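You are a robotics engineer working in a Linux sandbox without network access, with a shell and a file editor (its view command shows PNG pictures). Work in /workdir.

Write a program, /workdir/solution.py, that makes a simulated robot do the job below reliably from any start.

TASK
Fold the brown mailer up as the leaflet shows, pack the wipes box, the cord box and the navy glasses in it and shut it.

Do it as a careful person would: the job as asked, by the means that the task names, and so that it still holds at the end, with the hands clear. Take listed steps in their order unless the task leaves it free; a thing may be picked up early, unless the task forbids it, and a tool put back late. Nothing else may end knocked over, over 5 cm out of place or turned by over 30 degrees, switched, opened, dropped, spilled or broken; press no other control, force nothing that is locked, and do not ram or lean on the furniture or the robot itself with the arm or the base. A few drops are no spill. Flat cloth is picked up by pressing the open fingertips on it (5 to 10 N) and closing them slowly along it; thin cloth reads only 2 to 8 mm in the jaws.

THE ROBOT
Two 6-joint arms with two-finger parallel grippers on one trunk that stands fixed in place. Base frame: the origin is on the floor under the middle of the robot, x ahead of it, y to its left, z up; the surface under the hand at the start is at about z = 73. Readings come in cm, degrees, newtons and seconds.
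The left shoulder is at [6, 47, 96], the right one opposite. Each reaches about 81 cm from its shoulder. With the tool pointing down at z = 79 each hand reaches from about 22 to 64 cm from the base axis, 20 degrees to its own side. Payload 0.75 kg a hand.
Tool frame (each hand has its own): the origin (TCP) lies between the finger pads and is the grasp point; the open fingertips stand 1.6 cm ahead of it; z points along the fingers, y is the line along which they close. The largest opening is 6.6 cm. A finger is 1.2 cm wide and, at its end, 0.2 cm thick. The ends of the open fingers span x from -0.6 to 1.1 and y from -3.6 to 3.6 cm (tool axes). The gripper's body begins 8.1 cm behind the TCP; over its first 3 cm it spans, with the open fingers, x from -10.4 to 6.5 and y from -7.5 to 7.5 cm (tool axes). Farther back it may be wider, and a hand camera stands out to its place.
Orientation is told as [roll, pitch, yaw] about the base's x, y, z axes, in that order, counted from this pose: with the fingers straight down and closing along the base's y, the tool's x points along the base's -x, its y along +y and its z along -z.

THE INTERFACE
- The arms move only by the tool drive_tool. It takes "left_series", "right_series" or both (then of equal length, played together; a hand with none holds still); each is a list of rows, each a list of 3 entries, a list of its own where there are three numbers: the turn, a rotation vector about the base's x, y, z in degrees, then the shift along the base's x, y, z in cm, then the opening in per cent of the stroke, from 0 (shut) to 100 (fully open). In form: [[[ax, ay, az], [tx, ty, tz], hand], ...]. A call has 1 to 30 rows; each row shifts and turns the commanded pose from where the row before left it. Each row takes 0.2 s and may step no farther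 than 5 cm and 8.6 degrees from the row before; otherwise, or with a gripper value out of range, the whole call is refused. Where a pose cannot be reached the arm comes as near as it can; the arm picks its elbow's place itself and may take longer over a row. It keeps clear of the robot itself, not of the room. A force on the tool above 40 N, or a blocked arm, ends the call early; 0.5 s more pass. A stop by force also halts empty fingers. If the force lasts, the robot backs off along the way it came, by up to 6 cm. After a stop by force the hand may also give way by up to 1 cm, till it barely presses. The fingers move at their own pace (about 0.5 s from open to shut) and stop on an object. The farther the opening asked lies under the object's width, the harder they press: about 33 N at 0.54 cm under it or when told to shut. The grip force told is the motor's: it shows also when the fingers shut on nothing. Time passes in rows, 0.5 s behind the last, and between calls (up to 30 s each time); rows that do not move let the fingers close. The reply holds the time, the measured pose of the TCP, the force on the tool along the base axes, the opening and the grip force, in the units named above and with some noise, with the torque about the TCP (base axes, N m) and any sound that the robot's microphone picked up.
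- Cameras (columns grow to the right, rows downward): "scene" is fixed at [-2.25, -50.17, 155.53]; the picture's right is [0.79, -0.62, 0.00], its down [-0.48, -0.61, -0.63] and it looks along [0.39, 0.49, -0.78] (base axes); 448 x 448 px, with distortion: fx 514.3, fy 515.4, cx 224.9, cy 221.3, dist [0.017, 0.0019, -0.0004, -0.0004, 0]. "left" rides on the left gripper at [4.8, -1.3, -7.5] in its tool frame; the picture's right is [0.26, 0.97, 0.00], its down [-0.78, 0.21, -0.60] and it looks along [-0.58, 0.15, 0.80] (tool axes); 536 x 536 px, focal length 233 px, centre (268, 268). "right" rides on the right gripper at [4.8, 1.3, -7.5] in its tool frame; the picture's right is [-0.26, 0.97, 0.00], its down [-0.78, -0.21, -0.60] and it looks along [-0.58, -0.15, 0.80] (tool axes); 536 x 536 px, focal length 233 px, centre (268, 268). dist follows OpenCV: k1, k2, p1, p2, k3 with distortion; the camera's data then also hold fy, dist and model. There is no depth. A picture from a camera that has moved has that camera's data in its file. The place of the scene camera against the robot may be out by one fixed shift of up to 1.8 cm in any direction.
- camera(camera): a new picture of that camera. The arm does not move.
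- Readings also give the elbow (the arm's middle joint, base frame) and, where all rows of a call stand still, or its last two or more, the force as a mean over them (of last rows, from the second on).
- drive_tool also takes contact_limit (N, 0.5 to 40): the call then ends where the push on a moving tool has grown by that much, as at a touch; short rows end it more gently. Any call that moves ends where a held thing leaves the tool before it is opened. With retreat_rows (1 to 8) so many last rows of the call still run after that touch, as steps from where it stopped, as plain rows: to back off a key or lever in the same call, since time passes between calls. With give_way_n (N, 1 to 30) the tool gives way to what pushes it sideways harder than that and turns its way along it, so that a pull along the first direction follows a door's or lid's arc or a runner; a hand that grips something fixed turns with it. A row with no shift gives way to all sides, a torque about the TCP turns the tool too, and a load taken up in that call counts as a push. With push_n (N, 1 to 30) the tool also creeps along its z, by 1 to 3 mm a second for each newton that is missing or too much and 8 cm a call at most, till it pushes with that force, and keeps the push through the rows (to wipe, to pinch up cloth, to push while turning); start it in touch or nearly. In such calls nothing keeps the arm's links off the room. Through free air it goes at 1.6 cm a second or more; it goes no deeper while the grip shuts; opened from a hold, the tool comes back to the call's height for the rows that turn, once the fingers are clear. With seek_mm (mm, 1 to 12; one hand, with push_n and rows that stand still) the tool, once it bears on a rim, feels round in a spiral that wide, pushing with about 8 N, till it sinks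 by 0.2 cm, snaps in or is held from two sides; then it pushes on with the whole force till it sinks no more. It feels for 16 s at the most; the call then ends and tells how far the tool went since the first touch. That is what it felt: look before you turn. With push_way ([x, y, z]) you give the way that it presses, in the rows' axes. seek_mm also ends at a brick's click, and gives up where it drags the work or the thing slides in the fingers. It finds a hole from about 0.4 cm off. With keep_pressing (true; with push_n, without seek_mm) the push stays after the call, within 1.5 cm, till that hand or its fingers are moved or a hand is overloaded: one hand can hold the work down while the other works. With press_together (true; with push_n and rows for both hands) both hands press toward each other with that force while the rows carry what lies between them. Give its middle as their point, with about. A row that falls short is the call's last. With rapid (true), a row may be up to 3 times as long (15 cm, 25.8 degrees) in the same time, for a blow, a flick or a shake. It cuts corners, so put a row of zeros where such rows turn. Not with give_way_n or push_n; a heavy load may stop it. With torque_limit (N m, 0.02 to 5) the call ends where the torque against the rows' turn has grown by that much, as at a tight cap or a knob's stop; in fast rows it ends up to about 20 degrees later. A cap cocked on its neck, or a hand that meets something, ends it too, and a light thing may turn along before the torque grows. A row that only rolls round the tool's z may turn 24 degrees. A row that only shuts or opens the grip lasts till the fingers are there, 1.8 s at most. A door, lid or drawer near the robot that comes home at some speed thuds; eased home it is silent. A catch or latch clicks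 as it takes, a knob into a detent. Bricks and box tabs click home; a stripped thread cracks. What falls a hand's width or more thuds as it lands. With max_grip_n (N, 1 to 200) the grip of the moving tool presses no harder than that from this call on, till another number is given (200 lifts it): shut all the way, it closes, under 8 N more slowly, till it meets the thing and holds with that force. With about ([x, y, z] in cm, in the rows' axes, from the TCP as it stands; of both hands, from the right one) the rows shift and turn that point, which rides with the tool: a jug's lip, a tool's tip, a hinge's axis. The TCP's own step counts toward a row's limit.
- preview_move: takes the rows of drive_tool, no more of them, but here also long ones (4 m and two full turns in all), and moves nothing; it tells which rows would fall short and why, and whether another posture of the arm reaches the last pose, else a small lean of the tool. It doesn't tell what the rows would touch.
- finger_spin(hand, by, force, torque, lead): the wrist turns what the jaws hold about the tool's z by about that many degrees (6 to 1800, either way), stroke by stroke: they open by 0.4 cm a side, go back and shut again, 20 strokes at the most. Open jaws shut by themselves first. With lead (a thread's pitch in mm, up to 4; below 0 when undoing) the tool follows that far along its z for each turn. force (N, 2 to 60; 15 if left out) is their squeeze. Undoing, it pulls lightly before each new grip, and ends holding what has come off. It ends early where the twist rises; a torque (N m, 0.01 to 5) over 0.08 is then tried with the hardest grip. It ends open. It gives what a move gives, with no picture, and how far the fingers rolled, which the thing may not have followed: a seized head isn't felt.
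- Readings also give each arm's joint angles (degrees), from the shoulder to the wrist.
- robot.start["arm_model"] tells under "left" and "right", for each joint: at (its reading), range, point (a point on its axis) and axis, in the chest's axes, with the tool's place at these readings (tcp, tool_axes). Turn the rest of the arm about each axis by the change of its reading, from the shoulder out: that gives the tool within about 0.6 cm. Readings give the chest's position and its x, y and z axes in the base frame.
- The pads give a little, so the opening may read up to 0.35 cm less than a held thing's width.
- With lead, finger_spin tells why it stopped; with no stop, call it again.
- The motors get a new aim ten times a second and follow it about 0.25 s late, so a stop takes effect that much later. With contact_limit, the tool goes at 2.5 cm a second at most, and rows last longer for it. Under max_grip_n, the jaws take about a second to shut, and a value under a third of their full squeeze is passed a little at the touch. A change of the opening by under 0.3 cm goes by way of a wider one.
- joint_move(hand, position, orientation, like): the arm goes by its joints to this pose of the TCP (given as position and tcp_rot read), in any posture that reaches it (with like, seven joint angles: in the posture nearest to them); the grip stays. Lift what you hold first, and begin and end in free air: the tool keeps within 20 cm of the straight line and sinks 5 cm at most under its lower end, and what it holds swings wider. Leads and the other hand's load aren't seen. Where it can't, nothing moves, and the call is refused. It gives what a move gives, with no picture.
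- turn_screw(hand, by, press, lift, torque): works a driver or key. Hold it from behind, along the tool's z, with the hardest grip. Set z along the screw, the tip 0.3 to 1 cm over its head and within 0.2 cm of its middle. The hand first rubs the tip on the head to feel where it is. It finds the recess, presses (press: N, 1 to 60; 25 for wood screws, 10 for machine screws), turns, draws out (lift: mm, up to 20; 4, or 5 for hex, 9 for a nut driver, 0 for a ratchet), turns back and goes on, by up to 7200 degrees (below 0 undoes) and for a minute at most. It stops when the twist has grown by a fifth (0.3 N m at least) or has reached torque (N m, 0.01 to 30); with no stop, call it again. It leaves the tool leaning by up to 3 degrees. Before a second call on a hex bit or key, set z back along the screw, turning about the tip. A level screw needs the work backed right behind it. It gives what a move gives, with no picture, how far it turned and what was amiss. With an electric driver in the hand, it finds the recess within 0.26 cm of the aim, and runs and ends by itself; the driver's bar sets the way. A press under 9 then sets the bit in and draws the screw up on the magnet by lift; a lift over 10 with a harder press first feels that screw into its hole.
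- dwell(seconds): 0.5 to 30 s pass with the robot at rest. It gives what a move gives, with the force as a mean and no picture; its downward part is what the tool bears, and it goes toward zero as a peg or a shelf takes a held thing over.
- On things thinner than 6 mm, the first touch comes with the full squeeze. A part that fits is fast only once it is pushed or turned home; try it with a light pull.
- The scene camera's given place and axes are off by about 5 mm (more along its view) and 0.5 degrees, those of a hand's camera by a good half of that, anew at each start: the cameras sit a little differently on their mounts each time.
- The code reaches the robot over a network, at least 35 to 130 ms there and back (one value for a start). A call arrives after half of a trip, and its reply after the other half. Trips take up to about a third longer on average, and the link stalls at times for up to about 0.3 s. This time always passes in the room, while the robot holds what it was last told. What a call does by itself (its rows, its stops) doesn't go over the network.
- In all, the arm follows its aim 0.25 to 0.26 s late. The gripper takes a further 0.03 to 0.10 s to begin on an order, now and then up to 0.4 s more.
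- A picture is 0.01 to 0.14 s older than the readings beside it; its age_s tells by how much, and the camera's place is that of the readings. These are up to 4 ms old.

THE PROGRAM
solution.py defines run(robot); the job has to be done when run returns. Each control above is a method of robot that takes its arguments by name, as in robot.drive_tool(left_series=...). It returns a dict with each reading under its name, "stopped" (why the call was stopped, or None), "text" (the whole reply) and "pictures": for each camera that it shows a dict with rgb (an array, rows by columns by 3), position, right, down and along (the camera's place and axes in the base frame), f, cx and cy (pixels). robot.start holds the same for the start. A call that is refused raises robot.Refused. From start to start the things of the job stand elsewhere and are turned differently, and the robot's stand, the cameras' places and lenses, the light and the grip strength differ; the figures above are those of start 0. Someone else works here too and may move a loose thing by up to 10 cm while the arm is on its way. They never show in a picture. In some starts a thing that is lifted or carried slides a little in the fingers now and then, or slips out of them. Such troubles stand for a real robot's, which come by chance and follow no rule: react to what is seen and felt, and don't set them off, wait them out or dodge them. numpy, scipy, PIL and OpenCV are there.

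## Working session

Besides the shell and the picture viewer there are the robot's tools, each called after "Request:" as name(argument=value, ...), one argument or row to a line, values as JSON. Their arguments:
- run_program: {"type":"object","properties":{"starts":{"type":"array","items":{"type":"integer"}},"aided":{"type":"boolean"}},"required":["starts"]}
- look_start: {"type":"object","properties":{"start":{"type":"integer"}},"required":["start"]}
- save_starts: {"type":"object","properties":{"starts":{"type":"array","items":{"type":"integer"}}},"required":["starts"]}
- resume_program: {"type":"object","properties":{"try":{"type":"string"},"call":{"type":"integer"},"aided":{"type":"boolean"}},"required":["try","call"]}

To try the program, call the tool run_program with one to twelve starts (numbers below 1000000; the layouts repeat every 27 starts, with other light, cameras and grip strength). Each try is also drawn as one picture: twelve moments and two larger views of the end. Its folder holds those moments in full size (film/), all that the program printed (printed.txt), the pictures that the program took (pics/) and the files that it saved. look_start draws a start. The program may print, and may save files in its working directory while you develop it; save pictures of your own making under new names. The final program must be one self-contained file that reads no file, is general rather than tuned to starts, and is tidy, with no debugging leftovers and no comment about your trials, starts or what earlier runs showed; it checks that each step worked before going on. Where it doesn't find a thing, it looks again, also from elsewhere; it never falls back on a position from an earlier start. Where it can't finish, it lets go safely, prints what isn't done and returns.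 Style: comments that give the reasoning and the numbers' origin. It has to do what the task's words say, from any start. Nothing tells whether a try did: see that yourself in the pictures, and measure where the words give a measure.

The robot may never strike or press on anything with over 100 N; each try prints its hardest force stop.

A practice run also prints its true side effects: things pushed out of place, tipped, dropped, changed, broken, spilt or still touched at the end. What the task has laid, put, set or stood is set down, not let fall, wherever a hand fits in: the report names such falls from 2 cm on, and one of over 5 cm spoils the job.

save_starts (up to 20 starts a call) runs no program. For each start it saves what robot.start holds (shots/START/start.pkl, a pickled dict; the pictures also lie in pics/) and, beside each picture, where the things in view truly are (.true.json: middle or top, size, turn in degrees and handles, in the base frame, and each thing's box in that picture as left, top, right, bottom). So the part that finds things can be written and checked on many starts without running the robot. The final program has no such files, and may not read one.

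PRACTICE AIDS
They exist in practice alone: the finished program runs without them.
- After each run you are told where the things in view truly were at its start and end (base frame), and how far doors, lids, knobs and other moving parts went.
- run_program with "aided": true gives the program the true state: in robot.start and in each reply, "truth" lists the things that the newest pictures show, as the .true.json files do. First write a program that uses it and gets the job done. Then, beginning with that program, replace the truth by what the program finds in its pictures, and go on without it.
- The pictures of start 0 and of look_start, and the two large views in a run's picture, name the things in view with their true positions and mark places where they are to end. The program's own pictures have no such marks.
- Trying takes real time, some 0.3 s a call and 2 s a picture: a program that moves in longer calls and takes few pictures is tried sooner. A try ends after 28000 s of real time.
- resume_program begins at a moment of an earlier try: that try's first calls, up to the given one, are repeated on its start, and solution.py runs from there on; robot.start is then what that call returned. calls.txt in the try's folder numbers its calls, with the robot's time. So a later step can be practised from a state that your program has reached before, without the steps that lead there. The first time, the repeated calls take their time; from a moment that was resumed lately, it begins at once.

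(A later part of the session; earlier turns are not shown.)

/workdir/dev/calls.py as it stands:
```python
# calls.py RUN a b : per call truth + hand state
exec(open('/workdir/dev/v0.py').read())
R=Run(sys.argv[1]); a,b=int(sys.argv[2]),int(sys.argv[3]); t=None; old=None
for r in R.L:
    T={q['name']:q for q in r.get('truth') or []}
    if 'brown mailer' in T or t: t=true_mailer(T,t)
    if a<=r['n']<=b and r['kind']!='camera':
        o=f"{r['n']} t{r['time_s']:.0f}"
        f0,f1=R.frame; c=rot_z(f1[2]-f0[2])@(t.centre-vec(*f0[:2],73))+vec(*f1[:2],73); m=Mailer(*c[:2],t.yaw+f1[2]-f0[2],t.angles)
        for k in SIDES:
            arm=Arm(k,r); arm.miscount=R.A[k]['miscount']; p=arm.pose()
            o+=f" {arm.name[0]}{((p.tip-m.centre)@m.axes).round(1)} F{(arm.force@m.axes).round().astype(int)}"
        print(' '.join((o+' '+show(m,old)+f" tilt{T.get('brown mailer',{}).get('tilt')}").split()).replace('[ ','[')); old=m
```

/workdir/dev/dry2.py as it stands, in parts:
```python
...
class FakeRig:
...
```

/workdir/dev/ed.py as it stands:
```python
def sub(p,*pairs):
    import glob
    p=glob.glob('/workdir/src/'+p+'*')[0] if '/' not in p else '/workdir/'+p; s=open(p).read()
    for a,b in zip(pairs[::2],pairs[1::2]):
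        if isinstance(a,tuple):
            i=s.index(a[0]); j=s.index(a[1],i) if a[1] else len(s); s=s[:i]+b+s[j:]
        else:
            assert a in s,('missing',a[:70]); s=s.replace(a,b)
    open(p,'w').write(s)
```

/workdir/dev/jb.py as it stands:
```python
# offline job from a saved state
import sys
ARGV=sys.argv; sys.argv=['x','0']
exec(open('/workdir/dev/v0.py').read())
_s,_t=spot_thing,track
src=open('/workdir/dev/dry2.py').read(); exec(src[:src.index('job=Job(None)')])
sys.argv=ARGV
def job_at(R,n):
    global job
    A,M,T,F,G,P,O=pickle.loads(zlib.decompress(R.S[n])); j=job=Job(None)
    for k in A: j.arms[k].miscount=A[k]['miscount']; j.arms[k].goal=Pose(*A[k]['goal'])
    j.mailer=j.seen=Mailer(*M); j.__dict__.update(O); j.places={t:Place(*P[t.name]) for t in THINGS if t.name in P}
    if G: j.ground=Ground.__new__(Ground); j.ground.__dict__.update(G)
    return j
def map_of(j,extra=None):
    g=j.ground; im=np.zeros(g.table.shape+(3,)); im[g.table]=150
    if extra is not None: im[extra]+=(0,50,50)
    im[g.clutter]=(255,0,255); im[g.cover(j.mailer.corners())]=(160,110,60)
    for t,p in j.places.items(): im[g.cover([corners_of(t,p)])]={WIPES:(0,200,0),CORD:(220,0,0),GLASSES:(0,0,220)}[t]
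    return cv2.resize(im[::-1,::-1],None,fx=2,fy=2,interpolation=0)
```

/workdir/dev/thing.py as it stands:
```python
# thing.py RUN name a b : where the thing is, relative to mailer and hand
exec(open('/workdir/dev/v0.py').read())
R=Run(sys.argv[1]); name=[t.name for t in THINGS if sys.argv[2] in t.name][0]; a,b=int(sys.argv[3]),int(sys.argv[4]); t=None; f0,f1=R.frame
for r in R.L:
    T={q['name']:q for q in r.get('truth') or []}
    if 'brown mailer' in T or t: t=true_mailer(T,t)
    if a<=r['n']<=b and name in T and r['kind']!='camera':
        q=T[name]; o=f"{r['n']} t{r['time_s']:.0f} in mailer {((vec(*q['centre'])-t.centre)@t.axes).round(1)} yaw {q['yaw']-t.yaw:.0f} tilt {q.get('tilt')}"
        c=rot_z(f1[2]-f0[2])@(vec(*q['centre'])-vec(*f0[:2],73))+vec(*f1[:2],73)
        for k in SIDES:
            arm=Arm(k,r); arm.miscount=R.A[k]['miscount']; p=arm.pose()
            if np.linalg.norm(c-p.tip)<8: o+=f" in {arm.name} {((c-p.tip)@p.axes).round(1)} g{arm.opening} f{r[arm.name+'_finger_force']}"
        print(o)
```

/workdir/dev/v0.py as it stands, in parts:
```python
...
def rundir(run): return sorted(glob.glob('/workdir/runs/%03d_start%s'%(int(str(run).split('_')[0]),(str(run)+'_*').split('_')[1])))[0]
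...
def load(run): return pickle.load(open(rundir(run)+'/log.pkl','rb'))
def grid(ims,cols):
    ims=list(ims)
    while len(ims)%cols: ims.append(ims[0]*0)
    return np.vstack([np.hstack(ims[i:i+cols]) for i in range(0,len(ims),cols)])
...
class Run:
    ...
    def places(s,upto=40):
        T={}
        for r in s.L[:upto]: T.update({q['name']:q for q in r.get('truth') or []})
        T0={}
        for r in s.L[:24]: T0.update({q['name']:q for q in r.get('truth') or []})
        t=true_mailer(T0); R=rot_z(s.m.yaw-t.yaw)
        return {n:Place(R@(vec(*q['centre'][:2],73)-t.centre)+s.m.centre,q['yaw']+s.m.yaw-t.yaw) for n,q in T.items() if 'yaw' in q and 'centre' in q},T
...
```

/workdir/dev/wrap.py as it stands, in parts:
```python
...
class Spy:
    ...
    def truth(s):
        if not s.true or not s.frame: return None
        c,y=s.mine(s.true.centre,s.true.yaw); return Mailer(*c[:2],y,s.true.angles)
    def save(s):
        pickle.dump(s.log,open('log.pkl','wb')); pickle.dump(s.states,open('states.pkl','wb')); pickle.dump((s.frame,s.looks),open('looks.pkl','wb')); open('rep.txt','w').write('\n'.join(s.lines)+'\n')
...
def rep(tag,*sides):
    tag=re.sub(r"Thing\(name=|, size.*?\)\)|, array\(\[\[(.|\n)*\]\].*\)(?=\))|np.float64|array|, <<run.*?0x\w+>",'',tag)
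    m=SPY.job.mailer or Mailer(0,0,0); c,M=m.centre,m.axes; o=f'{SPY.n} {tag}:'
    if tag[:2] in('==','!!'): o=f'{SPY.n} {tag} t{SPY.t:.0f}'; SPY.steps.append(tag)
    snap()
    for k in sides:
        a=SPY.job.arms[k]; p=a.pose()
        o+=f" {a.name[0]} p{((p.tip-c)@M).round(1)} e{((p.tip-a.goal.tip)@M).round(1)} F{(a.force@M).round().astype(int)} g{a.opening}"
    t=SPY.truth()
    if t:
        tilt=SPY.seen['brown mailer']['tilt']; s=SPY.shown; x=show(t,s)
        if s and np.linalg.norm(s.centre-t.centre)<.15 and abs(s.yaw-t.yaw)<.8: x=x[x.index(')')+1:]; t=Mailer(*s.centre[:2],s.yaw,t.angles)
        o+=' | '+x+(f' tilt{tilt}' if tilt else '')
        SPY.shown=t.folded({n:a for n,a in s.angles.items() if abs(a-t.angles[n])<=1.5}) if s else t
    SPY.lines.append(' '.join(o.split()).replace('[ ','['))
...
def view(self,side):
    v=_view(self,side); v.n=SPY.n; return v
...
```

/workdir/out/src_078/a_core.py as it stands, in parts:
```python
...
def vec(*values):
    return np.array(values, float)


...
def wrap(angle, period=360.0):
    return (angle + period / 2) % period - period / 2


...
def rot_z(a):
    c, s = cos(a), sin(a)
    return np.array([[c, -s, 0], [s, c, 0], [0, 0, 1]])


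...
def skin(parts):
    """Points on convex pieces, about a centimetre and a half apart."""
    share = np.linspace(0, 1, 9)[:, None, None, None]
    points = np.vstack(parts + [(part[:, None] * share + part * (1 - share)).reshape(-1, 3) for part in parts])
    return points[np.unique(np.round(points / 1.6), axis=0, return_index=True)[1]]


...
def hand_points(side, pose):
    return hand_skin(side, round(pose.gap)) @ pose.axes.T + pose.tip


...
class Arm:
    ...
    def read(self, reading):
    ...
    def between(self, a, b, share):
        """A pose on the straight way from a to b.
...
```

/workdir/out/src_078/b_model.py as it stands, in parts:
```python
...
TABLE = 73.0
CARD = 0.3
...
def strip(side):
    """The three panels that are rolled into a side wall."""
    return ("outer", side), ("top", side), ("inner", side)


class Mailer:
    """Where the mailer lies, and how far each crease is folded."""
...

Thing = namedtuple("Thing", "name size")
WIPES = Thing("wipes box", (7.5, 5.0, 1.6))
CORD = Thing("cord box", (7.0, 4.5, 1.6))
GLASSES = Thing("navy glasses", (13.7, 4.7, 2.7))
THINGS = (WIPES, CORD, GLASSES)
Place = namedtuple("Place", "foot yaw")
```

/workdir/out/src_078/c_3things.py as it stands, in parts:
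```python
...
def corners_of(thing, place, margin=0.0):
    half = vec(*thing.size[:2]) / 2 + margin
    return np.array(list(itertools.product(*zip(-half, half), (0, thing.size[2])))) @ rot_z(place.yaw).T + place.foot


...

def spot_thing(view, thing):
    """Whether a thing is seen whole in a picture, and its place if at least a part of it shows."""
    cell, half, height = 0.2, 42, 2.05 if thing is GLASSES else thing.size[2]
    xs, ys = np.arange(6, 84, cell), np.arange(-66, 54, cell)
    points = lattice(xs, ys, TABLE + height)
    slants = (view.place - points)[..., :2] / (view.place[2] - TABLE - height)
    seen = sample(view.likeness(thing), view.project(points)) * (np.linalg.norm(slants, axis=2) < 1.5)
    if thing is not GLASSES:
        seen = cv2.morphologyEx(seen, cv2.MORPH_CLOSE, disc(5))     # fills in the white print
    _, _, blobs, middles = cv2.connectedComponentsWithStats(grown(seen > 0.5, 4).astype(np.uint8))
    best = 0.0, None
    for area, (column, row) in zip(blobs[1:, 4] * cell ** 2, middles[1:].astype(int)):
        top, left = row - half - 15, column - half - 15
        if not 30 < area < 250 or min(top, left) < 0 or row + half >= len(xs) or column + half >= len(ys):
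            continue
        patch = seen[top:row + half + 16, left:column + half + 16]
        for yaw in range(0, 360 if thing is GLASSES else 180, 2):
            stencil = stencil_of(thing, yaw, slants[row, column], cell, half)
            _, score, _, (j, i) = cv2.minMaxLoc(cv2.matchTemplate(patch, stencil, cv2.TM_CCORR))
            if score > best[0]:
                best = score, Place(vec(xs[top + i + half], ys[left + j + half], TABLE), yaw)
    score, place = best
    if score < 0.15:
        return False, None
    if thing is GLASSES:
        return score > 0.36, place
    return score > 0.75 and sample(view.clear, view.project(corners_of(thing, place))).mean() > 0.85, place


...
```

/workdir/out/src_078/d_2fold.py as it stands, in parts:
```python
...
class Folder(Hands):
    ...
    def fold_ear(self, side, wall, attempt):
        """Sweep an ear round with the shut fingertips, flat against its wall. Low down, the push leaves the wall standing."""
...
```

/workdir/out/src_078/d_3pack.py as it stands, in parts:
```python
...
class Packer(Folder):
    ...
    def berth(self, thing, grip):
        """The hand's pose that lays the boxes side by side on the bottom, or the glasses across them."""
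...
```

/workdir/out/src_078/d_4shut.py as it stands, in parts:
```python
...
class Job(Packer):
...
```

View /workdir/out/a.png

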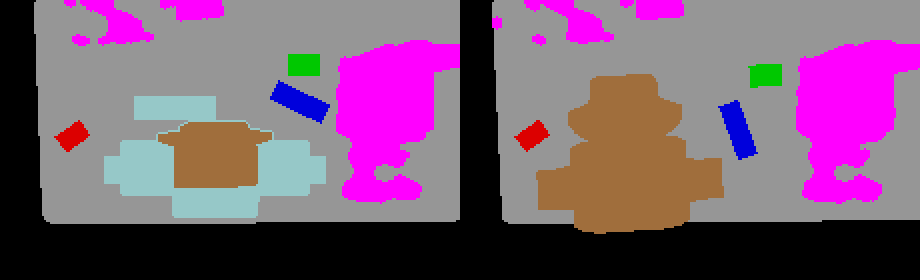

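```bash
cd /workdir && cat > dev/s32.py <<'E'
exec(open('/workdir/dev/v0.py').read())
for run in sum((runs(int(a)) for a in sys.argv[1:]),[]):
    L=load(run); last={}; steps=[(int(l.split()[0]),l.split('==')[1].split('|')[0].strip()[:30]) for l in open(rundir(run)+'/rep.txt') if ' == ' in l]
    held=0
    for r in L:
        if any(r.get(s+'_finger_force',0)>3 and r.get(s+'_opening',0)>3.5 for s in('left','right')) and any('pack' in s or 'aside' in s for n,s in [x for x in steps if x[0]<r['n']][-1:]): last={}
        for q in r.get('truth') or []:
            if q['name'] in('wipes box','cord box','navy glasses'):
                c=vec(*q['centre']); o=last.get(q['name'])
                if o and np.linalg.norm(c-o[1])>1.5 and c[2]<74.6 and o[1][2]<74.6 and abs(c[1])>10:
                    print(run,q['name'][:5],o[0],r['n'],o[1][:2],c[:2],[s for n,s in steps if n<r['n']][-1:])
                last[q['name']]=r['n'],c
E
python3 dev/s32.py 72 73 74 75 76 78
```

```text
72_10 cord  41 42 [57.3 25.1] [61.6 27.3] ["move_aside('cord box') 0 t51"]
72_10 cord  42 43 [61.6 27.3] [63.9 28.5] ["move_aside('cord box') 0 t51"]
72_20 navy  41 42 [ 31.4 -23. ] [ 28.4 -20.3] ["move_aside('navy glasses') 0 t"]
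72_20 navy  42 43 [ 28.4 -20.3] [ 26.5 -18.6] ["move_aside('navy glasses') 0 t"]
73_2 cord  207 208 [51.3 29.8] [45.1 30.1] ["fold_ear(1, 'back') 0 t415"]
73_9 navy  194 195 [ 51.5 -19.5] [ 43.1 -24.9] ["fold_ear(-1, 'back') 0 t357"]
73_9 navy  196 197 [ 43.1 -24.9] [ 46.1 -27.1] ["fold_ear(-1, 'back') 0 t357"]
73_24 cord  253 254 [47.2 29.5] [45.3 29.8] ["fold_ear(1, 'back') 1 t508"]
75_27 wipes 415 416 [ 59.6 -16.7] [ 56.1 -16.4] ["pack('wipes box',) 0 t869"]
75_33 wipes 225 226 [ 52.9 -18.6] [ 50.8 -19.2] ["fold_ear(-1, 'back') 0 t462"]
75_37 wipes 199 200 [ 51.  -13.2] [ 48.4 -13.6] ["fold_ear(-1, 'back') 0 t366"]
76_30 cord  417 418 [54.1 15.6] [52.4 15.5] ["pack('cord box',) 0 t844"]
76_36 wipes 392 393 [ 62.7 -22.3] [ 60.2 -24.9] ["pack('wipes box',) 0 t798"]
76_36 wipes 503 504 [25.9 20.4] [27.4 20. ] ["pack('navy glasses',) 2 t1046"]
76_36 cord  503 504 [29.  27.2] [31.5 26.3] ["pack('navy glasses',) 2 t1046"]
76_36 wipes 558 559 [30.3 20.2] [31.8 19.9] ["pack('navy glasses',) 3 t1196"]
76_36 cord  558 559 [29.1 28.2] [33.5 27.9] ["pack('navy glasses',) 3 t1196"]
76_37 wipes 397 398 [ 51.  -13.2] [ 49.5 -15.1] ["pack('wipes box',) 0 t821"]
76_39 navy  440 441 [ 31.8 -32.9] [ 33.5 -34.1] ["pack('navy glasses',) 0 t900"]
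78_36 navy  200 201 [ 53.6 -20.7] [ 54.8 -11.8] ["fold_ear(-1, 'back') 0 t359"]
78_38 cord  41 42 [65.1 10.5] [60.5 19.3] ["move_aside('cord box')) 0 t50"]
78_40 wipes 46 47 [ 65.9 -27.4] [ 60.9 -28. ] ["move_aside('wipes box')) 0 t60"]
78_40 navy  446 447 [ 44.1 -34.1] [ 48.8 -32.8] ["pack('navy glasses',) 0 t923"]
78_42 wipes 384 385 [ 46.9 -26.3] [ 45.9 -29.8] ["pack('wipes box',) 0 t815"]
78_42 wipes 385 386 [ 45.9 -29.8] [ 45.6 -31.3] ["pack('wipes box',) 0 t815"]
78_42 wipes 386 387 [ 45.6 -31.3] [ 45.3 -32.9] ["pack('wipes box',) 0 t815"]
78_44 navy  457 458 [ 28.1 -29.1] [ 24.  -28.9] ["pack('navy glasses',) 0 t932"]
78_44 navy  458 459 [ 24.  -28.9] [ 22.4 -28.8] ["pack('navy glasses',) 0 t932"]
78_44 cord  503 504 [47.  17.5] [39.9 13.3] ["pack('navy glasses',) 2 t1019"]
78_44 cord  504 505 [39.9 13.3] [38.2 12.2] ["pack('navy glasses',) 2 t1019"]
78_44 cord  506 507 [37.4 12.3] [41.  14.4] ["pack('navy glasses',) 2 t1019"]
78_44 cord  514 515 [41.  14.4] [38.3 10.8] ["pack('navy glasses',) 2 t1019"]
78_44 cord  516 517 [37.8 10.9] [40.  12.1] ["pack('navy glasses',) 2 t1019"]
78_44 cord  526 527 [37.2  9.4] [38.7 10.2] ["pack('navy glasses',) 2 t1019"]
78_48 wipes 376 377 [ 54.3 -26. ] [ 52.8 -21.5] ["pack('wipes box',) 0 t791"]
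```

```bash
cd /workdir && python3 - <<'E'
exec(open('dev/ed.py').read())
sub('c_3','''def spot_thing(view, thing):
    """Whether a thing is seen whole in a picture, and its place if at least a part of it shows."""
    cell, half, height = 0.2, 42, 2.05 if thing is GLASSES else thing.size[2]
''','''def spot_thing(view, thing, floor=0.0):
    """Whether a thing is seen whole in a picture, and its place if at least a part of it shows."""
    cell, half, height = 0.2, 42, floor + thing.top
''','ys[left + j + half], TABLE), yaw)','ys[left + j + half], TABLE + floor), yaw)')
sub('b_','''Thing = namedtuple("Thing", "name size")
WIPES = Thing("wipes box", (7.5, 5.0, 1.6))
CORD = Thing("cord box", (7.0, 4.5, 1.6))
GLASSES = Thing("navy glasses", (13.7, 4.7, 2.7))
''','''# Size, height of what shows from above, and place in the tray: the boxes side by side, the glasses across them.
Thing = namedtuple("Thing", "name size top berth")
WIPES = Thing("wipes box", (7.5, 5.0, 1.6), 1.6, (0.3, -3.1, CARD))
CORD = Thing("cord box", (7.0, 4.5, 1.6), 1.6, (0.3, 3.1, CARD))
GLASSES = Thing("navy glasses", (13.7, 4.7, 2.7), 2.05, (0.4, 0.0, CARD + 1.6))
''')
sub('dev/wrap.py',r', size.*?\)\)',r', size.*?berth.*?\)\)')
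E
cat > dev/s33.py <<'E'
exec(open('/workdir/dev/v0.py').read())
ims=[]
for run in ['78_38','78_40','78_42','78_43','78_45','78_49','76_39','76_29']:
    R=Run(run); thing=None; o=run
    for l in open(R.d+'/rep.txt'):
        if '== pack' in l: thing=next(t for t in THINGS if t.name in l)
        if ' set:' in l and thing:
            n=next(c for c in R.cams if c>int(l.split()[0])); v=R.view(n); w,p=spot_thing(v,thing,thing.berth[2]); q=v.truth.get(thing.name)
            f0,f1=R.frame; c=rot_z(f1[2]-f0[2])@(vec(*q['centre'][:2],73)-vec(*f0[:2],73))+vec(*f1[:2],73)
            M=Mailer(*pickle.loads(zlib.decompress(R.S[int(l.split()[0])]))[1])
            o+=f" | {int(w)} {((p.foot-M.centre)@M.axes-thing.berth)[:2].round(1)} e{(p.foot-c)[:2].round(1)} {wrap(p.yaw-q['yaw']-f1[2]+f0[2],180):.0f}" if p else ' | none'
            if run in('78_38','78_49'): ims.append(cv2.resize(v.raw,(360,360)))
    print(o)
save(grid(ims,3))
E
python3 dev/s33.py
```

```text
78_38 | 1 [-0.1  0. ] e[-0.2  0.1] -1 | 0 [ 1.3 -0.1] e[1.5 0.1] 0 | 1 [-0.3 -0.3] e[-0.1 -0. ] -1
78_40 | 1 [-0.1  0.2] e[0.2 0. ] -2 | 0 [-0.1  0.2] e[0.2 0. ] 0 | 1 [-0.2 -0. ] e[ 0.1 -0.2] 0
78_42 | 1 [ 0.3 -0.1] e[-0.1 -0. ] -1 | 0 [0.4 0. ] e[ 0.8 -0. ] 1 | 1 [-0.3 -0.4] e[-0.1 -0. ] 0
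78_43 | 1 [ 0.3 -0. ] e[0.1 0.1] 2 | 1 [-0.1 -0.2] e[-0.1 -0.1] -1 | 1 [-0.  -0.3] e[-0.1 -0. ] -1
78_45 | 1 [ 0.  -0.2] e[ 0.3 -0.1] -1 | 0 [ 0.8 -0.1] e[ 0.9 -0.1] -1 | 1 [-0. -0.] e[0. 0.] -1
78_49 | 1 [-0.1  0.3] e[ 0. -0.] -2 | 1 [0.6 0.6] e[-0.3 -0. ] 3
76_39 | 1 [-0.1 -0.1] e[ 0.3 -0. ] -0 | 1 [ 0.1 -0.6] e[0. 0.] 2
76_29 | 1 [0.2 0.2] e[-0.2 -0. ] -0 | 0 [-0.6  0.3] e[0.2 0.1] -0 | 1 [-0.1  0.5] e[-0.4 -0.1] -1
```

View /workdir/out/a.png

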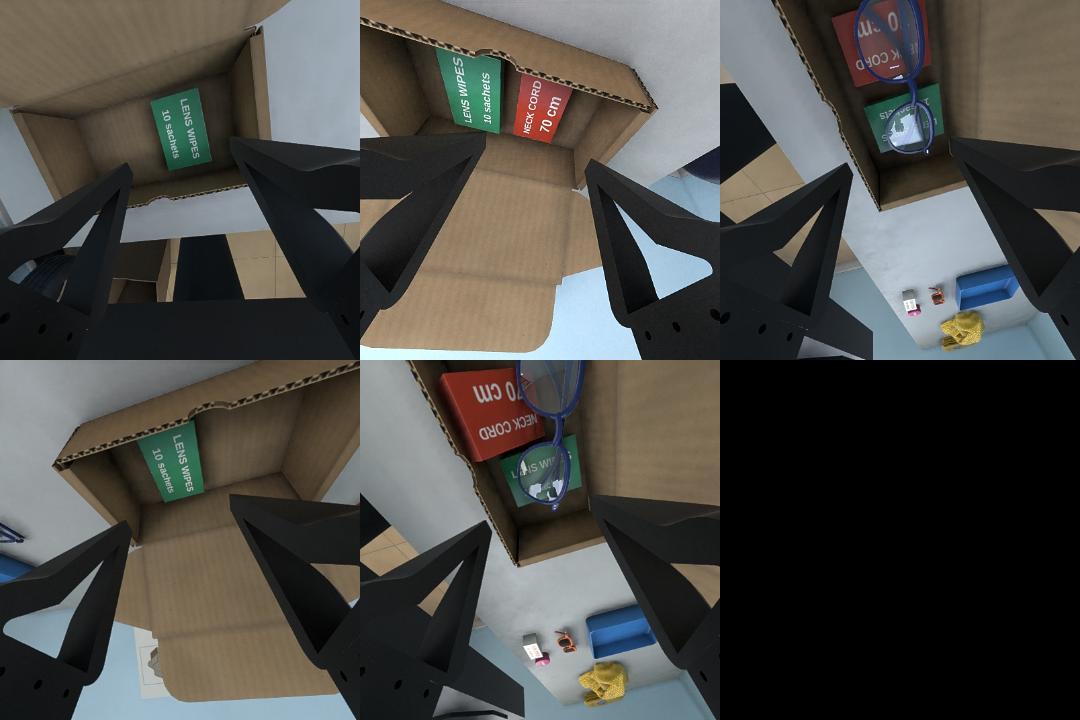

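```bash
cd /workdir && sed -i 's/, size.\*?\\)\\)/, size.*?berth.*?\\)\\)/' dev/dry2.py; python3 dev/dry2.py 1 | cut -c1-250; cat dev/low.py; python3 dev/low.py 1; python3 dev/calls.py 78_36 197 203; python3 dev/thing.py 78_36 glasses 197 203
```

```text
slack lift_lid(1,) 0 -2 lw [15.  8.  6.]
fx raise_back(1,) 0 56.9 [59. 18. 78.]; tip_blank(1,) 0 56.7 [62. 12. 84.]; crease_back(1,) 0 59.4 [64. 19. 82.]; press_back(1,) 0 55.0 [62. 33. 87.]; fold_ear(-1, 'back') 0 54.6 [ 59. -16.  81.]; fold_ear(1, 'back') 0 55.0 [59. 19. 81.]; pack('wipes
sim s 953.6 cpu 3.2247464656829834
exec(open('/workdir/dev/v0.py').read())
LOW=pickle.load(open('/workdir/out/low.pkl','rb')); y0=float(sys.argv[1])
for k,v in LOW.items():
    P=np.vstack(v)-(38.5,y0,73); P=P[abs(P[:,1])>15]
    if len(P) and 'pack' not in k:
        o=k
        for s in SIDES:
            for z in (2.2,3.2):
                Q=P[(P[:,1]*s>0)&(P[:,2]<z)]
                if len(Q): o+=f' | z<{z} u {Q[:,0].min():.0f}..{Q[:,0].max():.0f} v {Q[:,1].min():.0f}..{Q[:,1].max():.0f}'
        print(o)
lift_lid(1,) 0 | z<2.2 u 1..4 v -21..-15 | z<3.2 u 1..4 v -21..-15
raise_back(1,) 0 | z<2.2 u 10..13 v 16..19 | z<3.2 u 10..13 v 15..20
tip_blank(1,) 0 | z<2.2 u -8..1 v 15..16 | z<3.2 u -8..1 v 15..16 | z<2.2 u -8..1 v -16..-15 | z<3.2 u -8..1 v -16..-15
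crease_back(1,) 0 | z<2.2 u -4..4 v -18..-16 | z<3.2 u -6..6 v -28..-16
press_back(1,) 0 | z<2.2 u -4..4 v -18..-16 | z<3.2 u -6..6 v -28..-16
fold_ear(-1, 'back') 0 | z<2.2 u -5..4 v -21..-15 | z<3.2 u -6..7 v -28..-15
fold_ear(-1, 'front') 0 | z<2.2 u -6..-3 v -15..-15 | z<3.2 u -10..-1 v -18..-15
fold_ear(1, 'back') 0 | z<2.2 u -5..1 v 16..20 | z<3.2 u -6..7 v 15..24
fold_ear(1, 'front') 0 | z<2.2 u -6..-4 v 15..15 | z<3.2 u -10..-2 v 15..18
lift_side(1,) 0 | z<2.2 u -3..-1 v 16..24 | z<3.2 u -3..-1 v 15..25
raise_side(1,) 0 | z<2.2 u -1..0 v 21..25 | z<3.2 u -2..1 v 17..28
lift_side(-1,) 0 | z<2.2 u -3..-1 v -24..-16 | z<3.2 u -3..-1 v -25..-15
raise_side(-1,) 0 | z<2.2 u -1..0 v -25..-21 | z<3.2 u -2..1 v -28..-17
197 t394 l[-0.2 3.3 1.5] F[1 1 0] r[1.1 -17.3 21.5] F[1 1 -1] M(38.4,0.7,1.0) f=80 b=91 l=-19 beL=-37 feL=-39 beR=-37 feR=-40 tilt0
198 t396 l[-0.1 3.2 0.3] F[-1 -1 22] r[1.1 -17.3 21.5] F[2 0 0] M(38.4,0.7,1.0) tilt0
201 t400 l[-0. 3.2 0.3] F[-2 2 23] r[9.9 -12. 2.8] F[-2 -2 1] M(38.4,0.7,1.0) tilt0
202 t401 l[-0. 3.2 0.3] F[-2 1 24] r[10.1 -11.8 3.1] F[-2 -2 1] M(38.4,0.7,1.0) tilt0
203 t407 l[-0.1 3.2 0.3] F[-1 1 25] r[2.8 -7.1 2. ] F[-3 -2 2] M(38.4,0.7,1.2) b=83 beR=139 tilt0
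197 t394 in mailer [ 15.5 -21.1   1.3] yaw 64 tilt 5
198 t396 in mailer [ 15.5 -21.1   1.3] yaw 64 tilt 5
201 t400 in mailer [ 16.7 -12.2   1.3] yaw 68 tilt 5 in right [ 3.  -6.3 -0.5] g0.0 f24.9
202 t401 in mailer [ 16.7 -12.2   1.3] yaw 68 tilt 5 in right [ 3.3 -6.  -0.4] g0.0 f24.9
203 t407 in mailer [ 16.6 -12.3   1.3] yaw 68 tilt 5
```

```bash
cd /workdir && cat > dev/s34.py <<'E'
exec(open('/workdir/dev/jb.py').read())
R=Run('78_36'); j=job_at(R,200); G=KDTree(skin([corners_of(GLASSES,j.places[GLASSES])]))
def move(s,paths,pace=3,**kw):
    for k,p in paths.items():
        a=s.arms[k]
        for g in ([p] if isinstance(p,Pose) else p):
            best=(99,)
            for sh in np.linspace(0,1,8)[1:]:
                q=a.between(a.goal,g,sh); h=hand_points(k,q); d=G.query(h)[0]; best=min(best,(d.min().round(1),str((h[d.argmin()]-j.mailer.centre).round(1)),str(((h[d.argmin()]-q.tip)@q.axes).round(1))))
            print((g.tip-j.mailer.centre).round(1),*best); a.goal=g
    return True
FakeRig.move=move; Job.look=lambda *a:0
j.fold_ear(-1,'back',0)
for n in(199,200,201): print(n,[q['centre'] for q in R.by[n]['truth'] if q['name']=='navy glasses'],R.by[n]['text'][-200:] if n==201 else '')
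E
python3 dev/s34.py
```

```text
[  1.5 -17.1  21.6] 20.7 [  5.2 -19.1  21.6] [ 0.8 -4.  -0.8]
[  1.5 -17.1  21.6] 20.7 [  5.2 -19.1  21.6] [ 0.8 -4.  -0.8]
[ 11.7 -15.8   7.4] 5.8 [ 13.2 -17.3   7.9] [ 1.1 -0.9 -1.7]
[ 11.  -13.8   5.3] 4.4 [ 12.7 -24.7   6.7] [ 6.6  2.2 -8.7]
[ 10.7 -12.8   4.2] 3.5 [ 12.4 -23.7   5.7] [ 6.6  2.2 -8.7]
[ 10.4 -12.1   3.5] 3.2 [ 12.2 -23.    5. ] [ 6.6  2.2 -8.7]
[ 10.3 -11.8   3.2] 2.9 [ 13.7 -22.    4.7] [ 6.6  0.4 -8.7]
[  7.2 -12.6   2.9] 2.9 [ 13.  -22.2   4.7] [ 6.6  0.4 -8.7]
[  5.8 -13.1   2.5] 3.3 [ 14.5 -21.8   5.7] [ 3.  -7.5 -9.5]
[  4.4 -13.    1.9] 2.7 [  9.9 -24.    4.4] [ 3.  -7.5 -9.5]
[  3.1 -12.4   1.8] 3.0 [  8.7 -24.4   4.1] [ 3.  -7.5 -9.5]
[  2.1 -11.4   1.7] 4.8 [  8.5 -22.7   5.3] [-2.2 -7.5 -9.5]
[  1.6 -10.    1.7] 6.2 [  5.4 -23.7   4.7] [ -3.   -7.5 -10.5]
[ 1.9 -8.5  1.7] 6.5 [  9.3 -20.7   7.5] [-10.8  -2.1 -10.6]
[ 2.8 -7.3  1.7] 6.6 [  8.5 -20.6   6.7] [-10.8  -2.1 -10.6]
[ 3.8 -6.5  1.7] 5.8 [  9.6 -19.7   6.8] [-10.8  -2.1 -10.6]
[ 2.4 -7.8  1.7] 5.9 [  9.5 -19.9   6.8] [-10.8  -2.1 -10.6]
[ 2.  -9.7  1.7] 6.3 [  9.7 -20.8   7.5] [-10.8  -2.1 -10.6]
[  2.8 -11.5   1.7] 5.0 [  7.6 -23.3   5.5] [ -3.   -7.5 -10.5]
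199 [[53.6, -20.7, 74.3]] 
200 [[53.6, -20.7, 74.3]] 
201 [[54.8, -11.8, 74.3]] _elbow: [31.4, -35.9, 108.89]
right joints allow a turn about the tool's z of: [290.0, -50.0]
chest position: [-0.02, -0.0, 96.0]
chest axes: [[1.0, 0.0, 0.0003], [0.0, 1.0, 0.0], [-0.0003, 0.0, 1.0]]
```

```bash
cd /workdir && python3 - <<'E'
exec(open('/workdir/dev/v0.py').read())
for run in runs(76)+runs(78):
    d=rundir(run); step=''; o=[]
    for l in open(d+'/rep.txt'):
        if ' == ' in l: step=l.split('== ')[1].split('(')[0]
        if 'dragged' in l and step not in('lift_lid','tip_blank'): o.append(step)
    f,L=pickle.load(open(d+'/looks.pkl','rb'))
    s=[f"{x['found'][3]['back']+x['found'][3]['lid']:.0f}/{x['true'][3]['back']+x['true'][3]['lid']:.0f} t{x['found'][3]['tuck']:.0f}" for x in L if x['step'] and 'shut_lid' in x['step'][0] and len(x['views'])>2]
    print(run,o[:5],s)
E
grep -A9 "== shut_lid(-1,) 0" runs/078_start40/rep.txt | cut -c1-170; grep -B3 -A2 "!!" runs/078_start49/rep.txt | head -8 | cut -c1-220;  grep -h " 76:" runs/078*/rep.txt | sed 's/M([^)]*)//' | cut -c4-90
```

```text
76_29 ['fold_ear'] ['180/183 t82']
76_30 ['fold_ear'] ['180/183 t85']
76_32 ['fold_ear'] ['179/183 t89']
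76_34 ['fold_ear'] ['179/183 t90']
76_35 ['fold_ear'] ['179/183 t90']
76_36 ['fold_ear', 'pack', 'pack'] []
76_37 ['fold_ear'] ['137/138 t55', '179/183 t87']
76_38 ['fold_ear', 'pack', 'pack'] []
76_39 ['fold_ear'] ['179/183 t90']
76_41 ['fold_ear'] ['179/183 t81']
78_36 ['fold_ear'] []
78_38 [] ['179/183 t90']
78_40 ['fold_ear'] ['161/161 t97', '178/183 t90']
78_42 ['fold_ear'] ['179/183 t90']
78_43 ['fold_ear'] ['179/183 t90']
78_44 ['fold_ear', 'pack', 'pack', 'pack', 'pack'] []
78_45 ['fold_ear'] ['179/183 t90']
78_46 [] ['179/183 t90']
78_47 ['fold_ear'] ['180/183 t81']
78_48 ['fold_ear'] ['179/183 t90']
78_49 ['fold_ear'] ['174/173 t90', '174/173 t89']
78_50 [] []
570 == shut_lid(-1,) 0 t1183 |
574 held: l p[-1.7 8.9 7.3] e[-0. -0. -0.1] F[-1 -1 18] g4.63 |
576 look fit0.84 err(0.0,-0.0,0) tL-5 iL+5: |
579 112: r p[-0.9 -1. 9.8] e[-0.2 -0. -0. ] F[-5 -2 3] g6.08 | l=53 t=110
580 entered: r p[-1.9 -0.9 8.3] e[0.3 0.1 0.5] F[-2 -1 6] g4.41 | M(39.9,0.6,-0.3) l=65 t=115 wL=104
581 76: r p[-2.6 -1.3 8.6] e[0.9 -0.3 0.4] F[0 -3 9] g5.99 | f=85 l=74 t=100 wL=112
583 shut: r p[-2.5 -1.1 8.8] e[1.2 -0.1 1.8] F[-3 -7 24] g5.86 | l=76
590 look fit0.89 err(-0.1,-0.0,-0) t-4 tL-5 iL+5 wR-4: | M(39.1,0.5,-2.0) l=70 wL=98
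590 == shut_lid(-1,) 1 t1224 |
592 shut: r p[-3.7 -1. 7.4] e[0. 0. 0.5] F[-4 -6 19] g5.85 | l=92 t=88
84 == raise_back(1,) 0 t128 |
86 held: r p[-1.5 -2.9 0.4] e[0. -0. 0.] F[-1 -4 24] g0.0 |
88 look fit0.89 err(-0.0,-0.0,-0) : |
89 !! an arm was stopped t140 l p[23. 9.5 0.8] e[0.1 0.4 -0.3] F[-7 6 7] g0.0 r p[-1.5 -3. 0.4] e[0. -0. 0.] F[-1 -3 23] g0.0 |
100 look fit0.88 err(-0.1,0.0,-0) : |
100 == raise_back(1,) 1 t157 |
--
457 grip: l p[16.8 26.4 0.5] e[-0.2 -0.1 -0. ] F[3 -1 0] g4.45 |
 76: r p[-3.3 -1.5 7.7] e[0.3 -0.5 -0.4] F[1 -2 3] g6.04 | f=84 l=86 t=92
 76: r p[-2.6 -1.3 8.6] e[0.9 -0.3 0.4] F[0 -3 9] g5.99 | f=85 l=74 t=100 wL=112
 76: r p[-3. -1.5 7.6] e[0.6 -0.5 -0.6] F[0 -1 4] g6.0 | f=85 l=86 t=92
 76: r p[-2.9 -1.4 8.6] e[0.7 -0.4 0.4] F[-1 -2 3] g5.98 | l=79 t=97 wL=98
 76: r p[-3.2 -1.6 7.6] e[0.4 -0.6 -0.6] F[0 -2 3] g6.03 | l=86 t=92 wL=97
 76: r p[-2.9 -1.2 8.1] e[0.6 -0.2 -0.1] F[0 0 6] g6.02 | l=80 t=97 wL=116
 76: r p[-3.1 -1.3 8.1] e[0.5 -0.3 -0.1] F[0 -1 3] g6.0 | l=80 t=98 wL=106
 76: r p[-3.1 -1.5 7.6] e[0.5 -0.5 -0.6] F[0 -2 4] g5.98 | f=86 l=86 t=93 wL=98
 76: r p[-2.9 -1.2 7.9] e[0.6 -0.2 -0.3] F[0 1 5] g6.04 | l=82 t=96 wL=98
```

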